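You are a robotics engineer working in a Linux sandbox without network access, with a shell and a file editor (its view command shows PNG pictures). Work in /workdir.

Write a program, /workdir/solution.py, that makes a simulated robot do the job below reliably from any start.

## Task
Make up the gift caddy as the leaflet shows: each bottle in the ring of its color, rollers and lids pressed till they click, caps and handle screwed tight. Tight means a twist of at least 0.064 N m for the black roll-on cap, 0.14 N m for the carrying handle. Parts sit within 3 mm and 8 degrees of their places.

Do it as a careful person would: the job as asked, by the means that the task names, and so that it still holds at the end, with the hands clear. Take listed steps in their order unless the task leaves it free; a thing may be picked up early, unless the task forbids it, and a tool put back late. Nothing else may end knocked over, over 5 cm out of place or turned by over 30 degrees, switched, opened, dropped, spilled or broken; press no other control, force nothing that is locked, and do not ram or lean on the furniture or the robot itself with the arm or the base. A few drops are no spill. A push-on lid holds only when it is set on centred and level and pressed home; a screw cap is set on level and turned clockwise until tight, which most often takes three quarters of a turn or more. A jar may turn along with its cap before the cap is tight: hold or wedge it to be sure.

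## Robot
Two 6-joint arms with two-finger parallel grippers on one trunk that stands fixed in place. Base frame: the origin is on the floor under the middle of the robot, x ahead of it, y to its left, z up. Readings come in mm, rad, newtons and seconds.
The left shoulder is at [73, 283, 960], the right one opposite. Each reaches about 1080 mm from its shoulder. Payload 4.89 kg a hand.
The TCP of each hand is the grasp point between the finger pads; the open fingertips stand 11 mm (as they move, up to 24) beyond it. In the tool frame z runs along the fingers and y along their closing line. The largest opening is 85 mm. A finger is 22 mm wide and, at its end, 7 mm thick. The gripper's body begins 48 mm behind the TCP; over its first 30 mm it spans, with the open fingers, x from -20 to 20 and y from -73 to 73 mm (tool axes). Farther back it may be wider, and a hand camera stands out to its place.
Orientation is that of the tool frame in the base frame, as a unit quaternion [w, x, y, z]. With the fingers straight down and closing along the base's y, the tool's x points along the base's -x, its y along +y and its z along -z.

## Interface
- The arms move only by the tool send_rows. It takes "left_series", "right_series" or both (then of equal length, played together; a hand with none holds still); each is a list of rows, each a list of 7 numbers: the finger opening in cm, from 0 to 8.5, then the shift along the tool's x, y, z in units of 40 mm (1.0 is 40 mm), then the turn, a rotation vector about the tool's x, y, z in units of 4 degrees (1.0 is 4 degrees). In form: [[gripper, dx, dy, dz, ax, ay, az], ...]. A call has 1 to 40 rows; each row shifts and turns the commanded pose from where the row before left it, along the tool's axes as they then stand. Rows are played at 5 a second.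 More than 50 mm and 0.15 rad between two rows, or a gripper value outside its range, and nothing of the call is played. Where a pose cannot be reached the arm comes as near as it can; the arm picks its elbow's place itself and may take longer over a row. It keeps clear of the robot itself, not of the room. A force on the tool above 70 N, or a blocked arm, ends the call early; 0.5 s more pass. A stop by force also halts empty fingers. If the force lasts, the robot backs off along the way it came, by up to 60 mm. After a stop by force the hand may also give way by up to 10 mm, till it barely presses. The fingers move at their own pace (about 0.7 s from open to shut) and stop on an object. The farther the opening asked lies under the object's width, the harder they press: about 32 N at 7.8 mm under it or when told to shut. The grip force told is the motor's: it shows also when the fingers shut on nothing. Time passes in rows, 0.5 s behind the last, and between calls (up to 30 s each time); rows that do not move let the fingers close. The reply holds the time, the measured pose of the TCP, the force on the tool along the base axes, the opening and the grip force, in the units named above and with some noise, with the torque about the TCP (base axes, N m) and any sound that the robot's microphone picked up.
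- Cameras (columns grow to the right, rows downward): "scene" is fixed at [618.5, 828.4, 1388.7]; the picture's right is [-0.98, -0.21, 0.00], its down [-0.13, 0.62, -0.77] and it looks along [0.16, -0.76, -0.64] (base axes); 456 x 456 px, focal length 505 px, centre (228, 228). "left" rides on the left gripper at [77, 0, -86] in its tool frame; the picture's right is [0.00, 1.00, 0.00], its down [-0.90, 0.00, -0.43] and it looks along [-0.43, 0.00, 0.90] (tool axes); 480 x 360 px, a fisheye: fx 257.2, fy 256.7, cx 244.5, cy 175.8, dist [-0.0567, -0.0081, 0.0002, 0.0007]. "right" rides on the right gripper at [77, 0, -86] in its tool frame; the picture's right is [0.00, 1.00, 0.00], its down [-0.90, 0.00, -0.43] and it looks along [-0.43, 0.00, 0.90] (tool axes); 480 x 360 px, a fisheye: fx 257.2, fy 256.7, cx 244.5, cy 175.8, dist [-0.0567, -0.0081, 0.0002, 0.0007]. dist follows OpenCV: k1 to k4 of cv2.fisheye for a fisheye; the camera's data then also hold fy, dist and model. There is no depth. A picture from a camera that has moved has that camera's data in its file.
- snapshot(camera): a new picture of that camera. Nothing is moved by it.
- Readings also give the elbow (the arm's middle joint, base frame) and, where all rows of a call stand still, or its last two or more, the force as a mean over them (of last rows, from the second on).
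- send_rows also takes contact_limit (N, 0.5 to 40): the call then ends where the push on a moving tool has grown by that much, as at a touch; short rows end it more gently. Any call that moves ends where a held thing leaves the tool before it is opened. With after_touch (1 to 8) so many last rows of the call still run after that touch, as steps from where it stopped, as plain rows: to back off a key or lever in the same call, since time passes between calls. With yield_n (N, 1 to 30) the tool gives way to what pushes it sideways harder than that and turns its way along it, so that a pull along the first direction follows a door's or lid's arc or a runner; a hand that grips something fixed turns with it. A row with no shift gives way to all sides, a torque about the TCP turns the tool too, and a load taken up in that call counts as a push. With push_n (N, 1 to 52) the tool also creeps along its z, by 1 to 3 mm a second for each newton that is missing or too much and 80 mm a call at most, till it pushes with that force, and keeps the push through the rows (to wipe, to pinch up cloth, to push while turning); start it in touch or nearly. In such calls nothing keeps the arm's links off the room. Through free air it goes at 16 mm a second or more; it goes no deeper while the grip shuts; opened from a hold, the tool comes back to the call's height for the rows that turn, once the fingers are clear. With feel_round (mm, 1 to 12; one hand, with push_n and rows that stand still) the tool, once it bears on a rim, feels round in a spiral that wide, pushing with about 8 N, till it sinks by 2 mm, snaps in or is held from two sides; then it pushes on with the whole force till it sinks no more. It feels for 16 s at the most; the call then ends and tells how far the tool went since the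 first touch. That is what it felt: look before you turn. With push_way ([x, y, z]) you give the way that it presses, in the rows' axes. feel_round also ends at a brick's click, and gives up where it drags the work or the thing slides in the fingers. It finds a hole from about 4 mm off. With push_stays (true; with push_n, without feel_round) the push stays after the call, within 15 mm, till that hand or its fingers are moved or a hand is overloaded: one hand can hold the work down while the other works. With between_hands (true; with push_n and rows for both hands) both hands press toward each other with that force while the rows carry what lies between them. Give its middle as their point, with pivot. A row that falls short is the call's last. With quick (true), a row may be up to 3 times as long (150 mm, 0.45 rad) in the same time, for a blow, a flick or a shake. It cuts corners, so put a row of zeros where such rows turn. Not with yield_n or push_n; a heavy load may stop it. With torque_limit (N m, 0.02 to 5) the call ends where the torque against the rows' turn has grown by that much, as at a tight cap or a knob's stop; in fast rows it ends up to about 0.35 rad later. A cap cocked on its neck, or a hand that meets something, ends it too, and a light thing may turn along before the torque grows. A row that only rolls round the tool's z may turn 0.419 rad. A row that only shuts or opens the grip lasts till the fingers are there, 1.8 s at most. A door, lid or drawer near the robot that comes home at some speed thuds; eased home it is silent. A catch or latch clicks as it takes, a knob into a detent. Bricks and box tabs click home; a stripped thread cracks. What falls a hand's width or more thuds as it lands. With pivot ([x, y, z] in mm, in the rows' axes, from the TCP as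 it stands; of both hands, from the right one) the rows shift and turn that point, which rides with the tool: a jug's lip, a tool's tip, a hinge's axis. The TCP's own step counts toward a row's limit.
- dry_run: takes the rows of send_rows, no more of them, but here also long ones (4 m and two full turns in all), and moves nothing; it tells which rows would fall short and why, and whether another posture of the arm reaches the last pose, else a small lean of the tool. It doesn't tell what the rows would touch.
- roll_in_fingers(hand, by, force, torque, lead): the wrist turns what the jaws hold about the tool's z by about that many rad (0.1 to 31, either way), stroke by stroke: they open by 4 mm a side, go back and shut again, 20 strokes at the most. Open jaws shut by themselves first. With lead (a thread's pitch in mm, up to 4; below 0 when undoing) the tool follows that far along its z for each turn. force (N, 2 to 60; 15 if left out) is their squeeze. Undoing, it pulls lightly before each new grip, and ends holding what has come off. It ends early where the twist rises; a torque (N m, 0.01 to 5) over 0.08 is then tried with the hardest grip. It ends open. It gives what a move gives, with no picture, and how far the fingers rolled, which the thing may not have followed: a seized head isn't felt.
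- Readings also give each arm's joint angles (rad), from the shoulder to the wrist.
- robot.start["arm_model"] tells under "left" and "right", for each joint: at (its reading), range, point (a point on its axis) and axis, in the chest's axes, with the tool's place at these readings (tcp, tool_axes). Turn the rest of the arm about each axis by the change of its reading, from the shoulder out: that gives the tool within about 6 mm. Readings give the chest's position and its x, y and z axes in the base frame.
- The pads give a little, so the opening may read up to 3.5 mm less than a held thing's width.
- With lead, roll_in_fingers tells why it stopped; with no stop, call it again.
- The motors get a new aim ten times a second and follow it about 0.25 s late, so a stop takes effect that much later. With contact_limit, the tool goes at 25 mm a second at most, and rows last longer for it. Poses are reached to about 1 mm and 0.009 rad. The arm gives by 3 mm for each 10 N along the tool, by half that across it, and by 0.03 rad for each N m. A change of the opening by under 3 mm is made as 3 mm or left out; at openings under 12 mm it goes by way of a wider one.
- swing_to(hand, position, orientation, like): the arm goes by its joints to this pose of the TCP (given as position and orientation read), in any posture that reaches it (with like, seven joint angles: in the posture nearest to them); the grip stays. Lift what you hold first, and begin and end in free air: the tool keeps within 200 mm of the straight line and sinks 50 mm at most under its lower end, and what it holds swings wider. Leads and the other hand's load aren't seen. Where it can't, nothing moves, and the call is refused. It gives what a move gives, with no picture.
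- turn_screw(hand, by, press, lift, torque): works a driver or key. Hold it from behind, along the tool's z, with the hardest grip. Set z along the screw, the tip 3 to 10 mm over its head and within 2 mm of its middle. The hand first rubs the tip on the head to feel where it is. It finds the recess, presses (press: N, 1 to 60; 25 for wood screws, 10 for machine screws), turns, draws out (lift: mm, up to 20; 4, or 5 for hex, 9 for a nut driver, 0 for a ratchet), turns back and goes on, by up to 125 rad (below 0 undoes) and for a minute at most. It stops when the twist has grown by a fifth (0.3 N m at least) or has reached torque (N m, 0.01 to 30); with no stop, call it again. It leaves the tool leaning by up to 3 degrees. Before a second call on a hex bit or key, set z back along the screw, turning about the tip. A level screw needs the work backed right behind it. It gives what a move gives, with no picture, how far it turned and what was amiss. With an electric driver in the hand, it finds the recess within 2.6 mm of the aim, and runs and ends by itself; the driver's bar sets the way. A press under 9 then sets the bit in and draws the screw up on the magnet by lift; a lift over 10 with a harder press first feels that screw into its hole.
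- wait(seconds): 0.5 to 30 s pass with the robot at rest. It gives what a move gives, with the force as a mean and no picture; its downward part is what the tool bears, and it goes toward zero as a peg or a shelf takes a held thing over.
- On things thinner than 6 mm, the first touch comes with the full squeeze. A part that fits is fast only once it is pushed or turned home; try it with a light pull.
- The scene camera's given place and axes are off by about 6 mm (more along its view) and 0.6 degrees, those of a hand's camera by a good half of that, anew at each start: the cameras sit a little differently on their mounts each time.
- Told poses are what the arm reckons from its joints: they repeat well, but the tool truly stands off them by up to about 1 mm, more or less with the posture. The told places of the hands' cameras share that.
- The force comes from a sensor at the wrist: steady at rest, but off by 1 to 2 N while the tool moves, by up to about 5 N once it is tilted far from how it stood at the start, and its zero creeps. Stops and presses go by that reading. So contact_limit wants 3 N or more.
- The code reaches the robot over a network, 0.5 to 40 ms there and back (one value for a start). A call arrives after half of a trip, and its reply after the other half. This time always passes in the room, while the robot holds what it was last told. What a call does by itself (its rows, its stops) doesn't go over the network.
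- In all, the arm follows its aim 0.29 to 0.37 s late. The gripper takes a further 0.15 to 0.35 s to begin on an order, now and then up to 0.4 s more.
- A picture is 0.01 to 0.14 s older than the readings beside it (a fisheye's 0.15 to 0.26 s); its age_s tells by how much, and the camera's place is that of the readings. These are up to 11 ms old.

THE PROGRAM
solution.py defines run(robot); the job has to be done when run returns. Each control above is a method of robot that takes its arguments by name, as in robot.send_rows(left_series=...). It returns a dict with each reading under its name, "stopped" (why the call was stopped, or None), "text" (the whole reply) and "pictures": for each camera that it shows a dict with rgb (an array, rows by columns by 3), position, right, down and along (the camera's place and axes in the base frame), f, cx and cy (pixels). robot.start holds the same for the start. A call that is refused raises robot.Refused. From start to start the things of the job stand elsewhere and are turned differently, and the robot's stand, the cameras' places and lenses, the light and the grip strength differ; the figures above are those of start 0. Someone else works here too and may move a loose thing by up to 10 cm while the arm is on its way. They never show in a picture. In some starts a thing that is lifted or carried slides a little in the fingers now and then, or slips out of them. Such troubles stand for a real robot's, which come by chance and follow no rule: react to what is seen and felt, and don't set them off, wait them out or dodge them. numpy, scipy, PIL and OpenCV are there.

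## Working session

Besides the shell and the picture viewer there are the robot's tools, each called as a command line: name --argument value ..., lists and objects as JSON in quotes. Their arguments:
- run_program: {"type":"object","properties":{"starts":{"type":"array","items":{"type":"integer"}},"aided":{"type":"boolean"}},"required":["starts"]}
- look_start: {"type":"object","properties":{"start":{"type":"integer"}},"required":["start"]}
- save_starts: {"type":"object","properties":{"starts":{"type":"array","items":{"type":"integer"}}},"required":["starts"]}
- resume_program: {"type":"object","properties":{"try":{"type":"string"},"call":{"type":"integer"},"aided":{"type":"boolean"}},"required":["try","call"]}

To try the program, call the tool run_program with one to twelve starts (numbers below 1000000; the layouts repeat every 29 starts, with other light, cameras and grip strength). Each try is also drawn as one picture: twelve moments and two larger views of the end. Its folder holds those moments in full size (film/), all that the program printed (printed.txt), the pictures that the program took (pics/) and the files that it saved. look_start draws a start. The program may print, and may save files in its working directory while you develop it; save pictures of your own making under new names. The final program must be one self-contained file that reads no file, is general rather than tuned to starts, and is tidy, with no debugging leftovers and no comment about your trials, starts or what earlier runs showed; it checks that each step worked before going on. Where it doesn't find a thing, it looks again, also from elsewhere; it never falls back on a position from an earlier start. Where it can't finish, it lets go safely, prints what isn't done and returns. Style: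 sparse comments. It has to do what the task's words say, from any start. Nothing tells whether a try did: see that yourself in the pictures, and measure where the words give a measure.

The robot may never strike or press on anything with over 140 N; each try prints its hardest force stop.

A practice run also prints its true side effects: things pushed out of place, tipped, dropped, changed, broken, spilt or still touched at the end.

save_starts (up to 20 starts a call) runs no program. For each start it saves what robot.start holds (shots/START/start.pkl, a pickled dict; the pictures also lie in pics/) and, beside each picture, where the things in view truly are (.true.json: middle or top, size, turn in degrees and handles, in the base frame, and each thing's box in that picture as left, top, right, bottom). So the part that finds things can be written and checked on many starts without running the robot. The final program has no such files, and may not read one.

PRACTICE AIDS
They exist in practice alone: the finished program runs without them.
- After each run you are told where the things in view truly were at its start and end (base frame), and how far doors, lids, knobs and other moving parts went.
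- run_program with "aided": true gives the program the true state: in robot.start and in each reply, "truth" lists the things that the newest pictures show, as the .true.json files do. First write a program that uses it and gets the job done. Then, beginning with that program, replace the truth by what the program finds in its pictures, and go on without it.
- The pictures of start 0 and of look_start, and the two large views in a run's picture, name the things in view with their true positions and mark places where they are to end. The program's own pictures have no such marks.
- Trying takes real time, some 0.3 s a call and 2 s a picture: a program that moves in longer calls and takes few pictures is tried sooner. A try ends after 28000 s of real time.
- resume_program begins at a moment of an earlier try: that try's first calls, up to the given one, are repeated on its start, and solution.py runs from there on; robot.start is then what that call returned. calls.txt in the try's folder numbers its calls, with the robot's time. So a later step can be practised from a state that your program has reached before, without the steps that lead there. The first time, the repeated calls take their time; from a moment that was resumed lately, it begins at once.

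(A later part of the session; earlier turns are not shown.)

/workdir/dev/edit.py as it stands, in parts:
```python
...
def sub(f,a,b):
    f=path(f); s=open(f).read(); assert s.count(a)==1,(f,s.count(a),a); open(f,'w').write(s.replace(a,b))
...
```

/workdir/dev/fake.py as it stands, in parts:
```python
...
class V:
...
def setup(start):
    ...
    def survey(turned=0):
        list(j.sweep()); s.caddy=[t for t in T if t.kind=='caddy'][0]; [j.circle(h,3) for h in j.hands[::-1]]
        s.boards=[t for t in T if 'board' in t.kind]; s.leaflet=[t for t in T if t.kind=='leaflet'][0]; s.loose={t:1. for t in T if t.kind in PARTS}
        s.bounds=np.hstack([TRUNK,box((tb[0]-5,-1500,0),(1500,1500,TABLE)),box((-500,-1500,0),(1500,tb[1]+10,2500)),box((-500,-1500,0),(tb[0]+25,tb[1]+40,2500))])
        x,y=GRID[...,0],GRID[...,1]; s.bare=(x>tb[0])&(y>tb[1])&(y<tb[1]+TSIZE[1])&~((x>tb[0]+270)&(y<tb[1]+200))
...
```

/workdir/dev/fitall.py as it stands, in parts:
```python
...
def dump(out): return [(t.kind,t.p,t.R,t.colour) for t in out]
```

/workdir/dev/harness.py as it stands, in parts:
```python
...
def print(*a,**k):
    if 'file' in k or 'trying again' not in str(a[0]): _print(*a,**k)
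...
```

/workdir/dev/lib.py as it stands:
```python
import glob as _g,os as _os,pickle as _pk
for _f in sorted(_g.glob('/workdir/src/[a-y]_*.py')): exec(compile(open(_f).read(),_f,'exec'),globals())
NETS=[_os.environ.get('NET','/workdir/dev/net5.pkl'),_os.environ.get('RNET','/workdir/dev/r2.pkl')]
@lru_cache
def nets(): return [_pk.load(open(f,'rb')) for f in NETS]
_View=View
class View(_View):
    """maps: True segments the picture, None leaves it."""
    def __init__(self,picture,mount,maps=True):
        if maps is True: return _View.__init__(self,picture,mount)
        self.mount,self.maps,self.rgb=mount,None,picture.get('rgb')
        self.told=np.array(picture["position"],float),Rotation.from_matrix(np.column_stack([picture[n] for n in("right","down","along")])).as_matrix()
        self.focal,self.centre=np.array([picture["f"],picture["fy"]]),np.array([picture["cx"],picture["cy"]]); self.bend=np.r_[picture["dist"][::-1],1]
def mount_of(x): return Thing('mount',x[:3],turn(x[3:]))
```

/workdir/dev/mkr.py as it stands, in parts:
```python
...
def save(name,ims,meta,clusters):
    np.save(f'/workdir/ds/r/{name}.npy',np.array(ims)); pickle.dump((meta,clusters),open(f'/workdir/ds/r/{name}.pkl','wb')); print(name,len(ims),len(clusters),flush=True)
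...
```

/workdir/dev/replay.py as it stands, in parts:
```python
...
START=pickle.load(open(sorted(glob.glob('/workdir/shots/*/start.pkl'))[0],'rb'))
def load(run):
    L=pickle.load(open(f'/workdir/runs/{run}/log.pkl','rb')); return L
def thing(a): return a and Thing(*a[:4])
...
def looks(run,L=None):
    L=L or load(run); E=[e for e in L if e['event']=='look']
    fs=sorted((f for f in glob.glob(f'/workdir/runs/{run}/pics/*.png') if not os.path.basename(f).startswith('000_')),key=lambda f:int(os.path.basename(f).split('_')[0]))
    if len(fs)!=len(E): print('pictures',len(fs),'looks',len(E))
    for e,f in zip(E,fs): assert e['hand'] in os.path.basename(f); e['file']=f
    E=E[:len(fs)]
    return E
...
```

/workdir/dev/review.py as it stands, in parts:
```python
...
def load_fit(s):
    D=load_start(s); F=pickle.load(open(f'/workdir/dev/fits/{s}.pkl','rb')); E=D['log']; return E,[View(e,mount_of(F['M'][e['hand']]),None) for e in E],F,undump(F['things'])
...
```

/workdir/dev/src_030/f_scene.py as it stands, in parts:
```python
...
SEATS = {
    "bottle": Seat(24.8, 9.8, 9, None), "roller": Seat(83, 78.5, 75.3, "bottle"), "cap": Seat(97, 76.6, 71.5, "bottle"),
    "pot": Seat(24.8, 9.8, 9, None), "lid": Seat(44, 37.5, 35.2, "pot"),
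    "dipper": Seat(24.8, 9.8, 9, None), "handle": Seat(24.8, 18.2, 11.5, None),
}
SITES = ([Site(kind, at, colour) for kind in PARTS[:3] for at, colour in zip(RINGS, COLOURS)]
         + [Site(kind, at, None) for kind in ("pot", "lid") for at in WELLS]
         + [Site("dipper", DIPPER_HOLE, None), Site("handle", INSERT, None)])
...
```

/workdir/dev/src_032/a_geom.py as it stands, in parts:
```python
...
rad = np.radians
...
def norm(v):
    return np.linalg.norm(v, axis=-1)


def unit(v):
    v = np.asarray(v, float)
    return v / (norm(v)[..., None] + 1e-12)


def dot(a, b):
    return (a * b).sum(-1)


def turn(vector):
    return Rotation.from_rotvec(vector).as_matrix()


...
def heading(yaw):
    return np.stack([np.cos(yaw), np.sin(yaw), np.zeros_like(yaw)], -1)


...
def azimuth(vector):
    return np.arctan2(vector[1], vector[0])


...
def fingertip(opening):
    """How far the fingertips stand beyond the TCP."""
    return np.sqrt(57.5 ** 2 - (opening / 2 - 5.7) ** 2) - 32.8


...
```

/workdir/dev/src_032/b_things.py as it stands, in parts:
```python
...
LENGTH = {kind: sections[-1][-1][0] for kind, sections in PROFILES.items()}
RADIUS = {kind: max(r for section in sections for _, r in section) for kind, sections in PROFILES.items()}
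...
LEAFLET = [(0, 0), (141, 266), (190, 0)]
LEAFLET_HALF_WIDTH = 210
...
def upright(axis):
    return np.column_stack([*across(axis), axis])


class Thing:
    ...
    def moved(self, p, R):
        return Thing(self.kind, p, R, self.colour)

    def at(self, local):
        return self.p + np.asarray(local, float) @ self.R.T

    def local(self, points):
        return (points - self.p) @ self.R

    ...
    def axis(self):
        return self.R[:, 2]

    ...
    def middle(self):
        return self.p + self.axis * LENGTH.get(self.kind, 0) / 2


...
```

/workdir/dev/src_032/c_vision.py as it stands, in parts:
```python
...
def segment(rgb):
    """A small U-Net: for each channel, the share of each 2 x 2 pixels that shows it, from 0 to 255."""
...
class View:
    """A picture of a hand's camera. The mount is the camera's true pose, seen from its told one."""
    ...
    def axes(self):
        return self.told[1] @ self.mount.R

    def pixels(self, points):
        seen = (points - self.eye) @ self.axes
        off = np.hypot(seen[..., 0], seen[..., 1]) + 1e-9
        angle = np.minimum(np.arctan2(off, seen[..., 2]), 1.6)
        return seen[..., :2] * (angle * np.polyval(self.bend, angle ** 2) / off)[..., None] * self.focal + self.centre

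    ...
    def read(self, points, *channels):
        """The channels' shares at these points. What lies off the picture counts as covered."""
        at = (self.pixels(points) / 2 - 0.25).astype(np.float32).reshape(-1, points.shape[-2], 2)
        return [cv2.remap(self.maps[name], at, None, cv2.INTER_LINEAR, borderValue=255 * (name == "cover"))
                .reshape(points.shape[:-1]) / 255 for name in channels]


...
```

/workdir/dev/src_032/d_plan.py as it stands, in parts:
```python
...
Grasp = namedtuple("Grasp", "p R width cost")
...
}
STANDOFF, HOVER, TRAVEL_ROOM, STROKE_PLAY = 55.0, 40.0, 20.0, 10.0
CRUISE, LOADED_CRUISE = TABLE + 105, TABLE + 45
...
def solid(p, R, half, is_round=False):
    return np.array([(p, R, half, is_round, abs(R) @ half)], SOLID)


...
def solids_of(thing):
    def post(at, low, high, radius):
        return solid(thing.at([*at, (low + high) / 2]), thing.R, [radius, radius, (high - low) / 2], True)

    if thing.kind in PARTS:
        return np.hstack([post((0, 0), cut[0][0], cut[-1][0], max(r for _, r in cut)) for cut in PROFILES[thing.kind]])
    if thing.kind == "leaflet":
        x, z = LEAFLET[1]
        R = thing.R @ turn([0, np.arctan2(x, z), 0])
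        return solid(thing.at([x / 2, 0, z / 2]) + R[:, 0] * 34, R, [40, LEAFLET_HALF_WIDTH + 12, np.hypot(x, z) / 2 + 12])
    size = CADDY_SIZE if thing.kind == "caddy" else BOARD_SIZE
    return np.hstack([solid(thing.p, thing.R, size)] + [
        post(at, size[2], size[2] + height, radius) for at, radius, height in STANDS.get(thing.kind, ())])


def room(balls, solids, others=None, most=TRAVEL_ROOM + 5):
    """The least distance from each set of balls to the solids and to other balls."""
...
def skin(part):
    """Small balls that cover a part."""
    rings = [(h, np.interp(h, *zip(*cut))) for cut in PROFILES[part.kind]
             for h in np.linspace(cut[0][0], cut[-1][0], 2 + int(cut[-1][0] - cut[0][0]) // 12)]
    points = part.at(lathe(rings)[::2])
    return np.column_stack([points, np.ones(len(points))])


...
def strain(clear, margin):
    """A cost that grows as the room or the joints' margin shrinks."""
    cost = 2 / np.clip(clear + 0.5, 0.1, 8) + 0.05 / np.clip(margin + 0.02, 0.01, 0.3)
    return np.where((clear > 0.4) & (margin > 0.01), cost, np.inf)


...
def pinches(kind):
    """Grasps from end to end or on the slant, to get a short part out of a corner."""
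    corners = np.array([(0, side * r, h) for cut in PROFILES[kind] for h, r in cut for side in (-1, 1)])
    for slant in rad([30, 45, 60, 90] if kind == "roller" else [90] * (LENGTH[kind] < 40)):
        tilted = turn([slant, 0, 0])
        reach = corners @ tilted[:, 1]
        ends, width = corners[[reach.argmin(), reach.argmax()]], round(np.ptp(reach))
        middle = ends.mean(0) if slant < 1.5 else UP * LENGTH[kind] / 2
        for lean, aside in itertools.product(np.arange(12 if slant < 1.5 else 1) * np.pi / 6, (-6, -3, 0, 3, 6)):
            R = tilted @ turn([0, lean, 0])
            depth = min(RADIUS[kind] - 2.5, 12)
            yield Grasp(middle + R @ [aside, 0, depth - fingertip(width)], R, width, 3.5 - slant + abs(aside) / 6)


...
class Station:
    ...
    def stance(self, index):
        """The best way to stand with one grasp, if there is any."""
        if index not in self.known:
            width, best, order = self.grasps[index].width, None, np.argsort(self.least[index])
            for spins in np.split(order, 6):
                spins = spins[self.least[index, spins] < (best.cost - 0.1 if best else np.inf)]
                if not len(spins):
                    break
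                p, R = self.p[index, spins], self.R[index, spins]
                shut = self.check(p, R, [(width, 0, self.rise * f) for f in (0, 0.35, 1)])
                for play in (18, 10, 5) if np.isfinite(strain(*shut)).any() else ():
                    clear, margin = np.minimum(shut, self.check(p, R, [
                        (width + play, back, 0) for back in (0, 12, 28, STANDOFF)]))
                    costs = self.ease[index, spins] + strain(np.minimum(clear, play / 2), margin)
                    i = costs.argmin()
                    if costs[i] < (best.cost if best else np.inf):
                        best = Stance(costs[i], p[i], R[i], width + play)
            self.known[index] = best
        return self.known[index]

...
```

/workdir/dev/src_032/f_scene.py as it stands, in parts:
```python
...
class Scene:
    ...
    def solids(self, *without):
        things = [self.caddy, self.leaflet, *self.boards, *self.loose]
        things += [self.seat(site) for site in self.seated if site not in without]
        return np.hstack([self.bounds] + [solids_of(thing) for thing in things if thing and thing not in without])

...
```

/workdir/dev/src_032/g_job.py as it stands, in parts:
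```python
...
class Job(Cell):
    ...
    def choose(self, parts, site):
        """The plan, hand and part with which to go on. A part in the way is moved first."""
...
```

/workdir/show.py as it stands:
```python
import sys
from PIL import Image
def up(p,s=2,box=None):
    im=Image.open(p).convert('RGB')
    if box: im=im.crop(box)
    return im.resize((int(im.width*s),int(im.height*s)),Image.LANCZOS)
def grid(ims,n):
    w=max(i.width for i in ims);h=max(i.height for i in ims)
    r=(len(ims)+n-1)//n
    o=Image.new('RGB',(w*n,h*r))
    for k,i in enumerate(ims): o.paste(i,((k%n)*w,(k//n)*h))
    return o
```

```bash
cd /workdir/dev; export OPENBLAS_NUM_THREADS=1; cat ../src/a_geom.py | sed -n 20,180p; sed -n 1,60p fake.py
```

```text
UP = np.array([0.0, 0.0, 1.0])
HANDS = ("left", "right")
SIDE = {"left": 1, "right": -1}
OTHER = {"left": "right", "right": "left"}
rad = np.radians


class Trouble(Exception):
    """A step did not work; the job looks again and goes on."""


class CaddyMoved(Trouble):
    def __str__(self):
        return "the caddy is not where it was"


def norm(v):
    return np.linalg.norm(v, axis=-1)


def unit(v):
    v = np.asarray(v, float)
    return v / (norm(v)[..., None] + 1e-12)


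def dot(a, b):
    return (a * b).sum(-1)


def turn(vector):
    return Rotation.from_rotvec(vector).as_matrix()


def turn_of(matrix):
    return Rotation.from_matrix(matrix).as_rotvec()


def heading(yaw):
    return np.stack([np.cos(yaw), np.sin(yaw), np.zeros_like(yaw)], -1)


def sights(elevation, *azimuths):
    """Unit vectors that rise by some degrees."""
    return heading(np.array(azimuths, float)) * np.cos(rad(elevation)) + UP * np.sin(rad(elevation))


def azimuth(vector):
    return np.arctan2(vector[1], vector[0])


def across(axis):
    """Two unit vectors square to the axis; the first is level."""
    first = unit(np.cross(UP, axis)) if abs(axis[2]) < 0.999 else unit(np.cross(axis, [1.0, 0, 0]))
    return first, np.cross(axis, first)


def downward(yaw=0.0, pitch=0.0):
    """Fingers down, then pitched forward, then turned about the vertical."""
    return turn(UP * yaw) @ turn([0, -pitch, 0]) @ np.diag([-1.0, 1, -1])


# ---------------------------------------------------------------- the robot's body

UPPER_ARM, FOREARM, WRIST_LINK, WRIST_OFFSET, TOOL_LENGTH = 425.0, 392.0, 100.0, 134.0, 242.0
JOINT_LOW = np.array([-2.9, -1.6, 0.16, -1.05, 0.2, -2.98])
JOINT_HIGH = np.array([2.9, 1.88, 2.75, 4.65, 2.9, 2.98])
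CAMERA_AT = np.array([77.0, 0.0, -86.0])
CAMERA_LEAN = rad(25.6)
PAD_LENGTH, PAD_HALF_WIDTH = 37.5, 11.0
BODY_BALLS = 9


def fingertip(opening):
    """How far the fingertips stand beyond the TCP."""
    return np.sqrt(57.5 ** 2 - (opening / 2 - 5.7) ** 2) - 32.8


@lru_cache(256)
def hand_balls(opening):
    """Balls (x, y, z, radius) in the tool frame that cover the hand."""
    half, tip = opening / 2, fingertip(opening)
    finger = [(x, half + y, tip - t, 1.0) for x in (-10, 0, 10) for y in (1, 6) for t in (1, 7, 15, 25, 36)]
    finger += [(x * w, half + y, tip - t, r) for x in (-1, 1)
               for w, y, t, r in ((4, 9.5, 9, 4), (4, 11, 18, 6), (4, 14, 28, 8), (8, 11, 44, 9), (5, 22, 40, 7))]
    swing = 0.58 - np.arcsin((half - 5.7) / 57.5)
    knuckle = np.array([30.6 + 32.5 * np.cos(swing), -83.3 + 32.5 * np.sin(swing)])
    for f in (0, 0.33, 0.67, 1):
        y, z = knuckle * f + np.array([half + 25, tip - 50]) * (1 - f)
        finger += [(x, y, z, 9.5) for x in (-6, 6)]
    finger += [(x, half / 2 + 10, tip / 2 - 60, 9) for x in (-11, 11)]
    finger += [(0, 10, -62, 17), (0, 26, -80, 19), (0, 44, -82, 10)]
    finger += [(-47, 7, z, 15) for z in (-92, -108)]
    body = [(0, 0, z, 45) for z in (-122, -142, -165, -190, -215)] + [(0, 0, -242, 49), (0, 0, -260, 49)]
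    body += [(55, 0, -113, 14), (80, 0, -99, 23)]
    finger = np.array(finger)
    return np.vstack([finger, finger * [1, -1, 1, 1], body])


def carry(balls, p, R):
    """Balls given in the tool frame, at one or many poses."""
    centres = np.asarray(p)[..., None, :] + balls[:, :3] @ np.swapaxes(R, -1, -2)
    return np.concatenate([centres, np.broadcast_to(balls[:, 3:], centres.shape[:-1] + (1,))], -1)


def gap(balls, others):
    return (cdist(balls[:, :3], others[:, :3]) - balls[:, 3:] - others[:, 3]).min()


class Arm:
    def __init__(self, start, hand):
        self.side, self.snags = SIDE[hand], []
        self.base = np.add(start["arm_model"][hand]["point"][0], np.round(start["chest position"]))

    def joints(self, p, R):
        """Joint angles for tool poses, and how far inside the joints' ranges they lie."""
        s, z = self.side, R[..., 2]
        wrist = p - TOOL_LENGTH * z - self.base
        out = np.sqrt(np.maximum(norm(wrist[..., :2]) ** 2 - WRIST_OFFSET ** 2, 1))
        pan = np.arctan2(wrist[..., 1], wrist[..., 0]) + s * np.arctan2(WRIST_OFFSET, out)
        ahead, aside = heading(pan), heading(pan + np.pi / 2)
        link = unit(np.cross(z, aside))
        dip = np.arctan2(-link[..., 2], dot(link, ahead))
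        a, b = out - WRIST_LINK * np.cos(dip), wrist[..., 2] + WRIST_LINK * np.sin(dip)
        bend = (a * a + b * b - UPPER_ARM ** 2 - FOREARM ** 2) / (2 * UPPER_ARM * FOREARM)
        elbow = np.arccos(np.clip(bend, -1, 1))
        lift = np.arctan2(a, b) - np.arctan2(FOREARM * np.sin(elbow), UPPER_ARM + FOREARM * np.cos(elbow))
        q = np.stack([-s * pan, lift, elbow, (lift + elbow - dip + 1.3) % (2 * np.pi) - 1.3,
                      np.arccos(np.clip(-s * dot(z, aside), -1, 1)),
                      s * np.arctan2(dot(np.cross(link, R[..., 0]), z), -dot(link, R[..., 0]))], -1)
        camera = p + R @ hand_balls(0)[-1, :3]
        forearm = self.balls(q)[..., 3:-3, :]
        free = (norm(forearm[..., :3] - camera[..., None, :]) - forearm[..., 3]).min(-1) - hand_balls(0)[-1, 3]
        return q, np.minimum(np.minimum(q - JOINT_LOW, JOINT_HIGH - q).min(-1), free / 100)

    def _chain(self, q):
        ahead, aside = heading(-self.side * q[..., 0]), heading(np.pi / 2 - self.side * q[..., 0])

        def along(angle):
            return np.sin(angle)[..., None] * ahead + np.cos(angle)[..., None] * UP

        elbow = self.base + UPPER_ARM * along(q[..., 1])
        end = elbow + FOREARM * along(q[..., 1] + q[..., 2])
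        return elbow, end, along(q[..., 1] + q[..., 2] - q[..., 3] + np.pi / 2), -self.side * aside

    def pose(self, q):
        _, end, link, inward = self._chain(q)
        z = np.sin(q[..., 4:5]) * self.side * np.cross(link, inward) + np.cos(q[..., 4:5]) * inward
        x = self.side * np.sin(q[..., 5:]) * np.cross(z, link) - np.cos(q[..., 5:]) * link
        p = end + WRIST_OFFSET * inward + WRIST_LINK * link + TOOL_LENGTH * z
        return p, np.stack([x, np.cross(z, x), z], -1)

    def balls(self, q):
        elbow, end, link, inward = self._chain(q)
        balls = [(end + inward * WRIST_OFFSET + link * t, 49) for t in (-15, 15, 50)]
        balls += [(end + inward * t, 49) for t in (-20, 20, 60, 95)]
        balls += [(end + (elbow - end) * t + inward * 7, 51) for t in np.arange(0.1, 0.95, 0.1)]
        balls += [(elbow + inward * t, 67) for t in (0, 70, 140)]
        return np.stack([np.concatenate([c, np.full(c.shape[:-1] + (1,), r)], -1) for c, r in balls], -2)


# kinematic dry run of the whole job on the clean layouts
import os,sys,time,pickle,traceback,lib
from lib import *
from label import TSIZE
from replay import START
class Fake:
    class Refused(Exception): pass
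    def __init__(s):
        s.start=dict(START); s.st={k:v for k,v in START.items() if k!='pictures'}; s.n=0; s.t=0; s.held={h:0 for h in HANDS}; s.f=0
    def send_rows(s,left_series=None,right_series=None,**k):
        h='left' if left_series else 'right'; rows=left_series or right_series; assert len(rows)<=40
        p=np.array(s.st[h+'_position']); R=Rotation.from_quat(s.st[h+'_orientation'],scalar_first=True).as_matrix()
        names=[f.name for f in traceback.extract_stack()]
        for r in rows:
            q=3 if k.get('quick') else 1
            assert norm(np.array(r[1:4]))*40<=50*q and norm(np.array(r[4:]))*rad(4)<=.15*q,(r,names)
            p=p+R@np.array(r[1:4])*40; R=R@turn(np.array(r[4:])*rad(4))
        w=rows[-1][0]*10; hand=JOB.hands[h=='right']
        m=hand.arm.joints(p,R)[1]
        if m<-.02: print('   margin',round(float(m),2),h,names[-6:-1])
        if 'grip' in names: s.held[h]=w+8 if w<s.st[h+'_gripper_width']-4 and not s.held[h] else 0
        heard=''
        if names[-5]=='press' and len(rows)<=5: s.f+=5; heard='snap'*(s.f==15); p=np.array(s.st[h+'_position'])-UP*(s.f<15)*2; hand.p=p
        else: s.f=0
        s.st.update({h+'_position':p,h+'_orientation':Rotation.from_matrix(R).as_quat(scalar_first=True),h+'_gripper_width':s.held[h] or w,h+'_grasp_force':35*bool(s.held[h]),h+'_mean force':[0,0,s.f],
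          h+'_torque':[0,0,.3*('stroke' in names and 'grip' not in names and JOB.turned[CUR[0]]>(1 if CUR[0].kind=='handle' or any(h.busy for h in JOB.hands) else 13))],h+'_force':[0,0,0],'stopped':None,'heard':heard})
        s.n+=1; s.t+=len(rows)*.2+.5; return s.st
class V:
    def __init__(s,h): s.eye=h.p+h.R@CAMERA_AT
Hand.look=lambda s:V(s)
lib.fit=lambda t,*a,**k:t; lib.support=lambda *a:(10,10); lib.rested=lambda t,v:t
Scene.refresh=lambda *a:None; Scene.examine=lambda s,p,v:p; Scene.track_caddy=lambda *a:True
Job.read_load=lambda *a:None; Job.confirm=lambda s,site,*a:SEATS[site.kind].home; Job.gauge=lambda s,h,site,v:s.scene.seat(site).p*[1,1,0]
def setup(start):
    global JOB
    F=pickle.load(open(f'/workdir/dev/fits/{start}.pkl','rb')); T=[Thing(*a) for a in F['things']]; tb=F['table']
    JOB=j=Job(Fake()); s=j.scene
    def survey(turned=0):
        list(j.sweep()); s.caddy=[t for t in T if t.kind=='caddy'][0]; [j.circle(h,3) for h in j.hands[::-1]]
        s.boards=[t for t in T if 'board' in t.kind]; s.leaflet=[t for t in T if t.kind=='leaflet'][0]; s.loose={t:1. for t in T if t.kind in PARTS}
        s.bounds=np.hstack([TRUNK,box((tb[0]-5,-1500,0),(1500,1500,TABLE)),box((-500,-1500,0),(1500,tb[1]+10,2500)),box((-500,-1500,0),(tb[0]+25,tb[1]+40,2500))])
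        x,y=GRID[...,0],GRID[...,1]; s.bare=(x>tb[0])&(y>tb[1])&(y<tb[1]+TSIZE[1])&~((x>tb[0]+270)&(y<tb[1]+200))
    j.survey=survey; return j
_pd=Job.put_down; PD=[]
def pd(s,h,site):
    PD.append(h.load.kind[0]); _pd(s,h,site)
    if os.environ.get('V'): t=list(s.scene.loose)[-1]; print('put',h.name,t.kind,t.colour,t.middle.round(),t.axis.round(1))
_sp=Job.screw_plan; SP=[]
def sp(s,site): r=_sp(s,site); SP.append('%.1f%s'%(r[1].first-r[1].last,'W'*(not r[2] and site.kind=='cap'))); return r
Job.screw_plan=sp
Job.put_down=pd
_rc=Job.recover; TR=[]
def rc(s,t): TR.append((title(CUR[0]),str(t),[f.name for f in traceback.extract_tb(t.__traceback__)][2:])); [s.withdraw(h) for h in s.hands]
Job.recover=rc
_ad=Job.advance; CUR=[None]
def ad(s,site): CUR[0]=site; return _ad(s,site)
Job.advance=ad
_dt=lib.detour; DT=[]
def dt(*a):
    r=_dt(*a); DT.append(bool(r))
```

View /workdir/runs/032_start131/film/11_2651s.png

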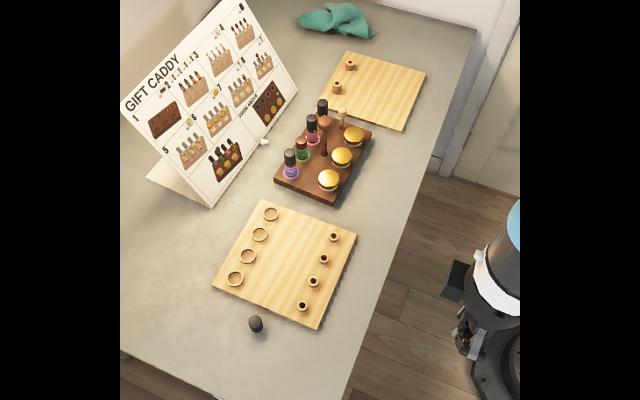

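```bash
cd /workdir/dev; export OPENBLAS_NUM_THREADS=1; cat > foot.py <<'E'
# how often a part that has rolled against the leaflet can be fetched
import sys,time,fake,lib
from fake import *
rng=np.random.default_rng(1); out=Counter(); M=float(sys.argv[2]); old=lib.solids_of
def so(t):
    s=old(t)
    if t.kind=='leaflet': s['p']+=s['R'][:,:,0]*M
    return s
lib.solids_of=so
for n in range(int(sys.argv[1])):
    st=58+n%28; j=setup(st); s=j.scene; j.sweep=lambda *a:[]; j.circle=lambda *a:[]; j.survey()
    k=int(rng.choice([2,4,5,6,7,7,9])); site=SITES[k]
    for o in SITES[:k]:
        p=[t for t in s.loose if t.kind==o.kind]; del s.loose[p[rng.integers(len(p))]]; s.seated[o]=np.r_[o.at,SEATS[o.kind].home]
    p=[t for t in s.loose if t.kind==site.kind]; part=p[rng.integers(len(p))]; del s.loose[part]; part.colour=site.colour
    for _ in range(200):
        ax=heading(rng.random()*7); c=s.leaflet.at([0,rng.uniform(-190,190),RADIUS[site.kind]])
        t=part.moved(c-ax*LENGTH[site.kind]/2,upright(ax)); q=s.leaflet.local(skin(t)[:,:3]); t.p-=s.leaflet.R[:,0]*(q[:,0]-q[:,2]*141/266).max()
        lf=s.leaflet; s.leaflet=None; ok=room(skin(t)+[0,0,1.5,0],s.solids()[2:])>-.5; s.leaflet=lf
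        if ok: break
    s.loose[t]=1.; t0=time.time()
    try: j.choose([t],site); out[site.kind,'ok']+=1
    except Trouble as e:
        out[site.kind,'no']+=1; print(st,site.kind,t.middle.round(),t.axis.round(1),'caddy',s.caddy.p.round(),'%.0f'%np.degrees(azimuth(s.caddy.R[:,0])),'%.0fs'%(time.time()-t0),flush=True)
print(M,sorted(out.items()))
E
(timeout 550 python foot.py 40 0 > f0.log & timeout 550 python foot.py 40 5 > f1.log; wait); cat f0.log f1.log
```

```text
58 roller [1001.   29.  748.] [-0.6  0.8  0. ] caddy [845.  55. 740.] 48 0s
60 roller [1053.  -71.  748.] [0.6 0.8 0. ] caddy [793. -21. 740.] -21 0s
61 roller [1003.   21.  748.] [-0.4  0.9  0. ] caddy [775.  54. 740.] 39 0s
63 cap [987.  34. 753.] [-0.3 -0.9  0. ] caddy [782. -65. 740.] 147 0s
64 bottle [1018.   16.  753.] [1.  0.3 0. ] caddy [842.  44. 740.] 169 0s
66 roller [1035.  -68.  748.] [ 0.5 -0.8  0. ] caddy [799.  -9. 740.] -35 0s
67 roller [971. -57. 748.] [ 0.8 -0.6  0. ] caddy [745.  -7. 740.] 164 0s
68 roller [997. 208. 748.] [ 1.  -0.3  0. ] caddy [821.  49. 740.] 20 0s
69 roller [999.  62. 748.] [-0.2 -1.   0. ] caddy [822.  35. 740.] -87 0s
70 roller [1011.  130.  748.] [-0.2 -1.   0. ] caddy [768.  -9. 740.] 87 0s
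72 roller [992. -99. 748.] [ 1.  -0.1  0. ] caddy [741. -30. 740.] 6 0s
73 roller [ 990. -200.  748.] [ 0.9 -0.4  0. ] caddy [839. -55. 740.] -93 0s
74 roller [1009. -130.  748.] [ 0.1 -1.   0. ] caddy [731. -63. 740.] -86 0s
76 roller [1007.  149.  748.] [ 0.4 -0.9  0. ] caddy [806.  40. 740.] -88 0s
77 roller [1003.  -26.  748.] [ 0.8 -0.6  0. ] caddy [734.  76. 740.] 169 0s
78 roller [1010.  -77.  748.] [-0.1  1.   0. ] caddy [810.  20. 740.] -3 0s
79 roller [1076. -269.  748.] [ 0.2 -1.   0. ] caddy [804. -50. 740.] -100 0s
80 bottle [988. -23. 753.] [-0.1 -1.   0. ] caddy [802. -50. 740.] -38 0s
81 roller [985.  78. 748.] [-0.8  0.6  0. ] caddy [828.  46. 740.] -98 0s
82 roller [ 993. -173.  748.] [-0.4  0.9  0. ] caddy [812. -77. 740.] 20 0s
83 roller [1000.   88.  748.] [ 0.7 -0.7  0. ] caddy [810. -59. 740.] -3 0s
84 roller [ 982. -220.  748.] [-0.9 -0.4  0. ] caddy [820.  -4. 740.] 74 0s
58 roller [998. -75. 748.] [-0.9 -0.5  0. ] caddy [845.  55. 740.] 48 0s
59 roller [ 995. -210.  748.] [ 0.9 -0.3  0. ] caddy [804. -29. 740.] 22 0s
61 roller [998. -13. 748.] [-0.6  0.8  0. ] caddy [775.  54. 740.] 39 0s
62 roller [993.  79. 748.] [-0.8  0.6  0. ] caddy [807. -27. 740.] -11 0s
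63 roller [994. -74. 748.] [1.  0.1 0. ] caddy [782. -65. 740.] 147 0s
64 roller [1045.  159.  748.] [0.1 1.  0. ] caddy [842.  44. 740.] 169 0s
65 roller [991. 251. 748.] [-0.3  1.   0. ] caddy [789.  49. 740.] 42 0s
66 roller [1039.  165.  748.] [-0.8  0.6  0. ] caddy [799.  -9. 740.] -35 0s
68 roller [998. 104. 748.] [ 0.7 -0.7  0. ] caddy [821.  49. 740.] 20 0s
69 roller [997.  85. 748.] [-0.4  0.9  0. ] caddy [822.  35. 740.] -87 0s
0.0 [(('bottle', 'no'), 2), (('bottle', 'ok'), 2), (('cap', 'no'), 1), (('cap', 'ok'), 4), (('roller', 'no'), 29), (('roller', 'ok'), 2)]
58 roller [1001.   29.  748.] [-0.6  0.8  0. ] caddy [845.  55. 740.] 48 0s
60 roller [1053.  -71.  748.] [0.6 0.8 0. ] caddy [793. -21. 740.] -21 0s
61 roller [1003.   21.  748.] [-0.4  0.9  0. ] caddy [775.  54. 740.] 39 0s
63 cap [987.  34. 753.] [-0.3 -0.9  0. ] caddy [782. -65. 740.] 147 0s
64 bottle [1018.   16.  753.] [1.  0.3 0. ] caddy [842.  44. 740.] 169 0s
66 roller [1035.  -68.  748.] [ 0.5 -0.8  0. ] caddy [799.  -9. 740.] -35 0s
67 roller [971. -57. 748.] [ 0.8 -0.6  0. ] caddy [745.  -7. 740.] 164 0s
69 roller [999.  62. 748.] [-0.2 -1.   0. ] caddy [822.  35. 740.] -87 0s
70 roller [1011.  130.  748.] [-0.2 -1.   0. ] caddy [768.  -9. 740.] 87 0s
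73 roller [ 990. -200.  748.] [ 0.9 -0.4  0. ] caddy [839. -55. 740.] -93 0s
74 roller [1009. -130.  748.] [ 0.1 -1.   0. ] caddy [731. -63. 740.] -86 0s
76 roller [1007.  149.  748.] [ 0.4 -0.9  0. ] caddy [806.  40. 740.] -88 0s
77 roller [1003.  -26.  748.] [ 0.8 -0.6  0. ] caddy [734.  76. 740.] 169 0s
78 roller [1010.  -77.  748.] [-0.1  1.   0. ] caddy [810.  20. 740.] -3 0s
79 roller [1076. -269.  748.] [ 0.2 -1.   0. ] caddy [804. -50. 740.] -100 0s
80 bottle [988. -23. 753.] [-0.1 -1.   0. ] caddy [802. -50. 740.] -38 0s
82 roller [ 993. -173.  748.] [-0.4  0.9  0. ] caddy [812. -77. 740.] 20 0s
83 roller [1000.   88.  748.] [ 0.7 -0.7  0. ] caddy [810. -59. 740.] -3 0s
58 roller [998. -75. 748.] [-0.9 -0.5  0. ] caddy [845.  55. 740.] 48 0s
59 roller [ 995. -210.  748.] [ 0.9 -0.3  0. ] caddy [804. -29. 740.] 22 0s
61 roller [998. -13. 748.] [-0.6  0.8  0. ] caddy [775.  54. 740.] 39 0s
63 roller [994. -74. 748.] [1.  0.1 0. ] caddy [782. -65. 740.] 147 0s
64 roller [1045.  159.  748.] [0.1 1.  0. ] caddy [842.  44. 740.] 169 0s
65 roller [991. 251. 748.] [-0.3  1.   0. ] caddy [789.  49. 740.] 42 0s
66 roller [1039.  165.  748.] [-0.8  0.6  0. ] caddy [799.  -9. 740.] -35 0s
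68 roller [998. 104. 748.] [ 0.7 -0.7  0. ] caddy [821.  49. 740.] 20 0s
69 roller [997.  85. 748.] [-0.4  0.9  0. ] caddy [822.  35. 740.] -87 0s
5.0 [(('bottle', 'no'), 2), (('bottle', 'ok'), 2), (('cap', 'no'), 1), (('cap', 'ok'), 4), (('roller', 'no'), 24), (('roller', 'ok'), 7)]
```

```bash
cd /workdir/dev; export OPENBLAS_NUM_THREADS=1; cat edit.py; python - <<'E'
from edit import *
sub('d_plan','''        x, z = LEAFLET[1]
        R = thing.R @ turn([0, np.arctan2(x, z), 0])
        return solid(thing.at([x / 2, 0, z / 2]) + R[:, 0] * 34, R, [40, LEAFLET_HALF_WIDTH + 12, np.hypot(x, z) / 2 + 12])
''','''        # The fingertips may reach into the corner at its foot. Farther up it is given more and more room.
        half = np.array([40, LEAFLET_HALF_WIDTH + 12, np.hypot(*LEAFLET[1]) / 2 + 12])
        R = thing.R @ turn([0, np.arctan2(*LEAFLET[1]) - 0.04, 0])
        return solid(thing.at([1.5, 0, 0]) + R @ [half[0], 0, half[2] - 12], R, half)
''')
sub('d_plan','''        for lean, aside in itertools.product(np.arange(12 if slant < 1.5 else 1) * np.pi / 6, (-6, -3, 0, 3, 6)):
            R = tilted @ turn([0, lean, 0])
            depth = min(RADIUS[kind] - 2.5, 12)
            yield Grasp(middle + R @ [aside, 0, depth - fingertip(width)], R, width, 3.5 - slant + abs(aside) / 6)
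''','''        for lean, aside, short in itertools.product(np.arange(12 if slant < 1.5 else 1) * np.pi / 6, (-6, -3, 0, 3, 6), (0, 3)):
            R = tilted @ turn([0, lean, 0])
            depth = min(RADIUS[kind] - 2.5, 12) - short
            yield Grasp(middle + R @ [aside, 0, depth - fingertip(width)], R, width, 3.5 - slant + abs(aside) / 6 + short)
''')
E
timeout 550 python foot.py 40 0
```

```text
def path(f): return '/workdir/'+(f if '.' in f else f'src/{f}.py')
def sub(f,a,b):
    f=path(f); s=open(f).read(); assert s.count(a)==1,(f,s.count(a),a); open(f,'w').write(s.replace(a,b))
def cut(f,a,b,new):
    f=path(f); s=open(f).read(); assert s.count(a)==1,(f,s.count(a),a); i=s.index(a); j=s.index(b,i) if b else len(s); open(f,'w').write(s[:i]+new+s[j:])
60 roller [1053.  -71.  748.] [0.6 0.8 0. ] caddy [793. -21. 740.] -21 0s
63 cap [987.  34. 753.] [-0.3 -0.9  0. ] caddy [782. -65. 740.] 147 0s
64 bottle [1018.   16.  753.] [1.  0.3 0. ] caddy [842.  44. 740.] 169 0s
66 roller [1035.  -68.  748.] [ 0.5 -0.8  0. ] caddy [799.  -9. 740.] -35 0s
69 roller [999.  62. 748.] [-0.2 -1.   0. ] caddy [822.  35. 740.] -87 0s
70 roller [1011.  130.  748.] [-0.2 -1.   0. ] caddy [768.  -9. 740.] 87 0s
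74 roller [1009. -130.  748.] [ 0.1 -1.   0. ] caddy [731. -63. 740.] -86 0s
76 roller [1007.  149.  748.] [ 0.4 -0.9  0. ] caddy [806.  40. 740.] -88 0s
79 roller [1076. -269.  748.] [ 0.2 -1.   0. ] caddy [804. -50. 740.] -100 0s
80 bottle [988. -23. 753.] [-0.1 -1.   0. ] caddy [802. -50. 740.] -38 0s
68 roller [998. 104. 748.] [ 0.7 -0.7  0. ] caddy [821.  49. 740.] 20 0s
69 roller [997.  85. 748.] [-0.4  0.9  0. ] caddy [822.  35. 740.] -87 0s
0.0 [(('bottle', 'no'), 2), (('bottle', 'ok'), 2), (('cap', 'no'), 1), (('cap', 'ok'), 4), (('roller', 'no'), 9), (('roller', 'ok'), 22)]
```

```bash
cd /workdir/dev; export OPENBLAS_NUM_THREADS=1; python - <<'E'
from edit import *
sub('d_plan','''    for slant in rad([30, 45, 60, 90] if kind == "roller" else [90] * (LENGTH[kind] < 40)):
''','''    for slant in rad(PINCHES.get(kind, [])):
''')
sub('d_plan','''STANDOFF, HOVER,''','''PINCHES = {"bottle": [75, 90], "roller": [30, 45, 60, 75, 90], "cap": [45, 60, 75, 90], "pot": [90], "lid": [90]}
STANDOFF, HOVER,''')
sub('d_plan','''                for play in (18, 10, 5) if np.isfinite(strain(*shut)).any() else ():
''','''                for play in {min(play, 85 - width) for play in (18, 10, 5)} if np.isfinite(strain(*shut)).any() else ():
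''')
E
time timeout 550 python foot.py 40 0
```

```text
60 roller [1053.  -71.  748.] [0.6 0.8 0. ] caddy [793. -21. 740.] -21 0s
64 bottle [1018.   16.  753.] [1.  0.3 0. ] caddy [842.  44. 740.] 169 0s
66 roller [1035.  -68.  748.] [ 0.5 -0.8  0. ] caddy [799.  -9. 740.] -35 0s
76 roller [1007.  149.  748.] [ 0.4 -0.9  0. ] caddy [806.  40. 740.] -88 0s
79 roller [1076. -269.  748.] [ 0.2 -1.   0. ] caddy [804. -50. 740.] -100 0s
68 roller [998. 104. 748.] [ 0.7 -0.7  0. ] caddy [821.  49. 740.] 20 0s
69 roller [997.  85. 748.] [-0.4  0.9  0. ] caddy [822.  35. 740.] -87 0s
0.0 [(('bottle', 'no'), 1), (('bottle', 'ok'), 3), (('cap', 'ok'), 5), (('roller', 'no'), 6), (('roller', 'ok'), 25)]
real	2m34.837s
user	2m18.716s
sys	0m16.086s
```

```bash
cd /workdir/dev; export OPENBLAS_NUM_THREADS=1; python - <<'E'
from edit import *
sub('d_plan','''{min(play, 85 - width) for play in (18, 10, 5)}''','''np.minimum((18, 10, 5), 85 - width)''')
E
nohup python mk2.py b $(cd ../runs; ls -d 032_start*) > mk32.log 2>&1 &
cat > mkw.py <<'E'
# aligned crops of bottles and caps, the nearer end up: python mkw.py a | run...
import sys
from review import load_fit,undump
from replay import *
N=84
def crop(rgb,v,t):
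    z=unit(t.middle-v.eye); c=dot(t.axis,z); top=c<0; y=unit(t.axis-z*c+1e-6*v.axes[:,1])*(-1 if top else 1); x=np.cross(y,z); g=(np.arange(N)+.5-N/2)*LENGTH[t.kind]/48
    return cv2.remap(rgb,v.pixels(t.middle+g[None,:,None]*x+g[:,None,None]*y).astype(np.float32),None,cv2.INTER_CUBIC),top,abs(c)
def usable(v,c):
    u=v.pixels(c); return 60<norm(c-v.eye)<420 and 12<u[0]<468 and 10<u[1]<350 and norm(u-v.centre)<240 and dot(unit(c-v.eye),v.axes[:,2])>.3
def take(name,rows):
    ims=[];meta=[]; rng=np.random.default_rng(0)
    for get,v,T in rows:
        rgb=None
        for t,hand,own in T:
            if t.kind not in('bottle','cap') or not usable(v,t.middle): continue
            if t.kind=='bottle' and any(o.kind in('cap','roller') and norm(o.middle-t.at([0,0,80]))<25 for o,_,_ in T): continue
            cat='own' if own else 'watch' if hand else 'stand' if t.axis[2]>.9 else 'lie'
            if cat=='stand' and rng.random()>(.15 if norm(t.middle-v.eye)>240 else .4): continue
            if rgb is None: rgb=get(); seg=segment(rgb); v.maps=seg
            P=t.at(np.array([[x,y,z] for z in np.array([.12,.5,.88])*LENGTH[t.kind] for x,y in((4,0),(0,4),(-4,0),(0,-4))]))
            vis=v.read(P,t.kind)[0].reshape(3,4).mean(1)
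            im,top,c=crop(rgb,v,t); ims.append(im); meta.append(dict(kind=t.kind,cat=cat,top=top,cos=c,d=norm(t.middle-v.eye),vis=vis,at=tuple(np.round(t.middle/4)) if not hand else (hand,t.colour)))
    np.save(f'/workdir/ds/w/{name}.npy',np.array(ims)); pickle.dump(meta,open(f'/workdir/ds/w/{name}.pkl','wb')); print(name,len(ims),flush=True)
os.makedirs('/workdir/ds/w',exist_ok=True); pic0=dict(START['pictures']['left'])
for run in sys.argv[1:]:
    if run=='a':
        for s in range(58,86):
            E,V,F,T=load_fit(s); take(f'a{s}',[((lambda e=e:e['rgb']),v,[(t,None,False) for t in T]) for e,v in zip(E,V)])
        continue
    rows=[]; E={e['file']:e for e in looks(run)}
    for x in pickle.load(open(f'/workdir/ds/b/{run}.info','rb')):
        v=View(E[x['file']],Thing('mount',*x['view'][1:]),None); v.told=x['view'][0]
        rows.append(((lambda x=x:np.array(Image.open(x['file']).convert('RGB'))),v,[(Thing(*a[:4]),a[4],a[4]==x['hand']) for a in x['things'] if a[5]]))
    take(run,rows)
E
time NET=net6.pkl timeout 560 python mkw.py a $(cd ../ds/b; ls 0[23][014]*.info | sed 's/.info//') | tr '\n' ' '
```

```text
a58 16 a59 34 a60 23 a61 24 a62 30 a63 32 a64 18 a65 24 a66 15 a67 12 a68 11 a69 34 a70 22 a71 14 a72 19 a73 32 a74 24 a75 12 a76 21 a77 11 a78 20 a79 29 a80 25 a81 38 a82 25 a83 21 a84 13 a85 26 024_start100 154 024_start89 120 024_start90 172 024_start91 166 024_start92 171 024_start93 184 024_start94 161 024_start95 155 024_start96 136 024_start97 145 024_start98 160 030_start101 146 030_start102 215 030_start103 153 030_start104 122 030_start105 115 030_start106 94 030_start107 149 030_start108 127 030_start109 150 030_start110 145 030_start111 160 030_start112 108 031_start113 136 031_start114 127 031_start115 162 031_start116 141 031_start117 205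 031_start118 145 031_start119 177 031_start120 155 031_start121 161 
real	5m25.719s
user	4m52.216s
sys	0m21.269s
```

```bash
cd /workdir/dev; export OPENBLAS_NUM_THREADS=1; tail -5 mk31.log | cut -c1-200; cat mk32.log | cut -c1-100; cat > shw.py <<'E'
import sys,glob,pickle,numpy as np,cv2
from PIL import Image
from collections import Counter
from show import grid
I=[]
for f in sorted(glob.glob('/workdir/ds/w/*.pkl')):
    A=np.load(f[:-4]+'.npy',mmap_mode='r'); I+=[(A[i],dict(m,run=f.split('/')[-1][:-4].split('start')[-1])) for i,m in enumerate(pickle.load(open(f,'rb')))]
print(sorted(Counter((m['kind'],m['cat'],bool(m['top'])) for _,m in I).items()))
C={}
for im,m in I:
    if m['kind']=='cap' and m['cat']=='lie' and m['vis'].min()>.6: C.setdefault((m['run'],m['at']),[]).append((im,m))
ims=[]
for k,L in C.items():
    pair=[]
    for top in(True,False):
        c=[(m['d']*(1+2*abs(m['cos']-.65)),i) for i,(im,m) in enumerate(L) if m['top']==top]
        im=np.array(L[min(c)[1]][0][6:-6,6:-6]) if c else np.zeros((72,72,3),np.uint8); im=np.ascontiguousarray((255*(im/255.)**.55).astype(np.uint8)); pair.append(im)
    cv2.putText(pair[0],k[0],(1,9),0,.35,(255,255,0),1); ims.append(Image.fromarray(np.hstack(pair+[np.zeros((72,6,3),np.uint8)])))
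grid(ims,8).save('/workdir/v/a.png'); print(len(ims))
E
python shw.py
```

```text
70s
031_start120 190 pictures; shift rms [0.34 0.43 0.38] off 0 held b0.59 b0.57 b0.52 b0.50 r0.36 r0.27 r0.05 r0.50 c0.67 c0.50 c0.69 c0.49 p0.80 p0.57 p0.61 l0.52 l0.52 l0.40 l0.60 d0.59 h0.36
130s
031_start121 190 pictures; shift rms [0.28 0.26 0.27] off 8 held b0.46 b0.52 b0.58 b0.59 r0.33 r0.33 r0.30 r0.38 c0.76 c0.61 c0.50 c0.62 p0.59 p0.64 p0.55 l0.75 l0.53 l0.59 d0.54 h0.48
79s
/workdir/dev/mk2.py:96: RuntimeWarning: overflow encountered in cast
  v.depth=C.z.astype(np.float16); C.c[:]=0
032_start125 190 pictures; shift rms [0.29 0.26 0.37] off 0 held b0.61 b0.58 b0.58 b0.58 r0.31 r0.36
80s
032_start126 190 pictures; shift rms [0.23 0.37 0.24] off 0 held b0.58 b0.55 b0.59 b0.58 r0.27 r0.42
81s
032_start127 190 pictures; shift rms [0.23 0.34 0.27] off 1 held b0.49 b0.50 b0.45 b0.53 r0.43 r0.32
80s
032_start128 190 pictures; shift rms [0.25 0.26 0.35] off 0 held b0.46 b0.40 b0.40 b0.50 r0.29 r0.42
81s
[(('bottle', 'lie', False), 680), (('bottle', 'lie', True), 44), (('bottle', 'own', False), 45), (('bottle', 'own', True), 361), (('bottle', 'stand', True), 1233), (('bottle', 'watch', False), 105), (('bottle', 'watch', True), 146), (('cap', 'lie', False), 154), (('cap', 'lie', True), 123), (('cap', 'own', True), 184), (('cap', 'stand', False), 202), (('cap', 'stand', True), 2020), (('cap', 'watch', False), 31), (('cap', 'watch', True), 114)]
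18
```

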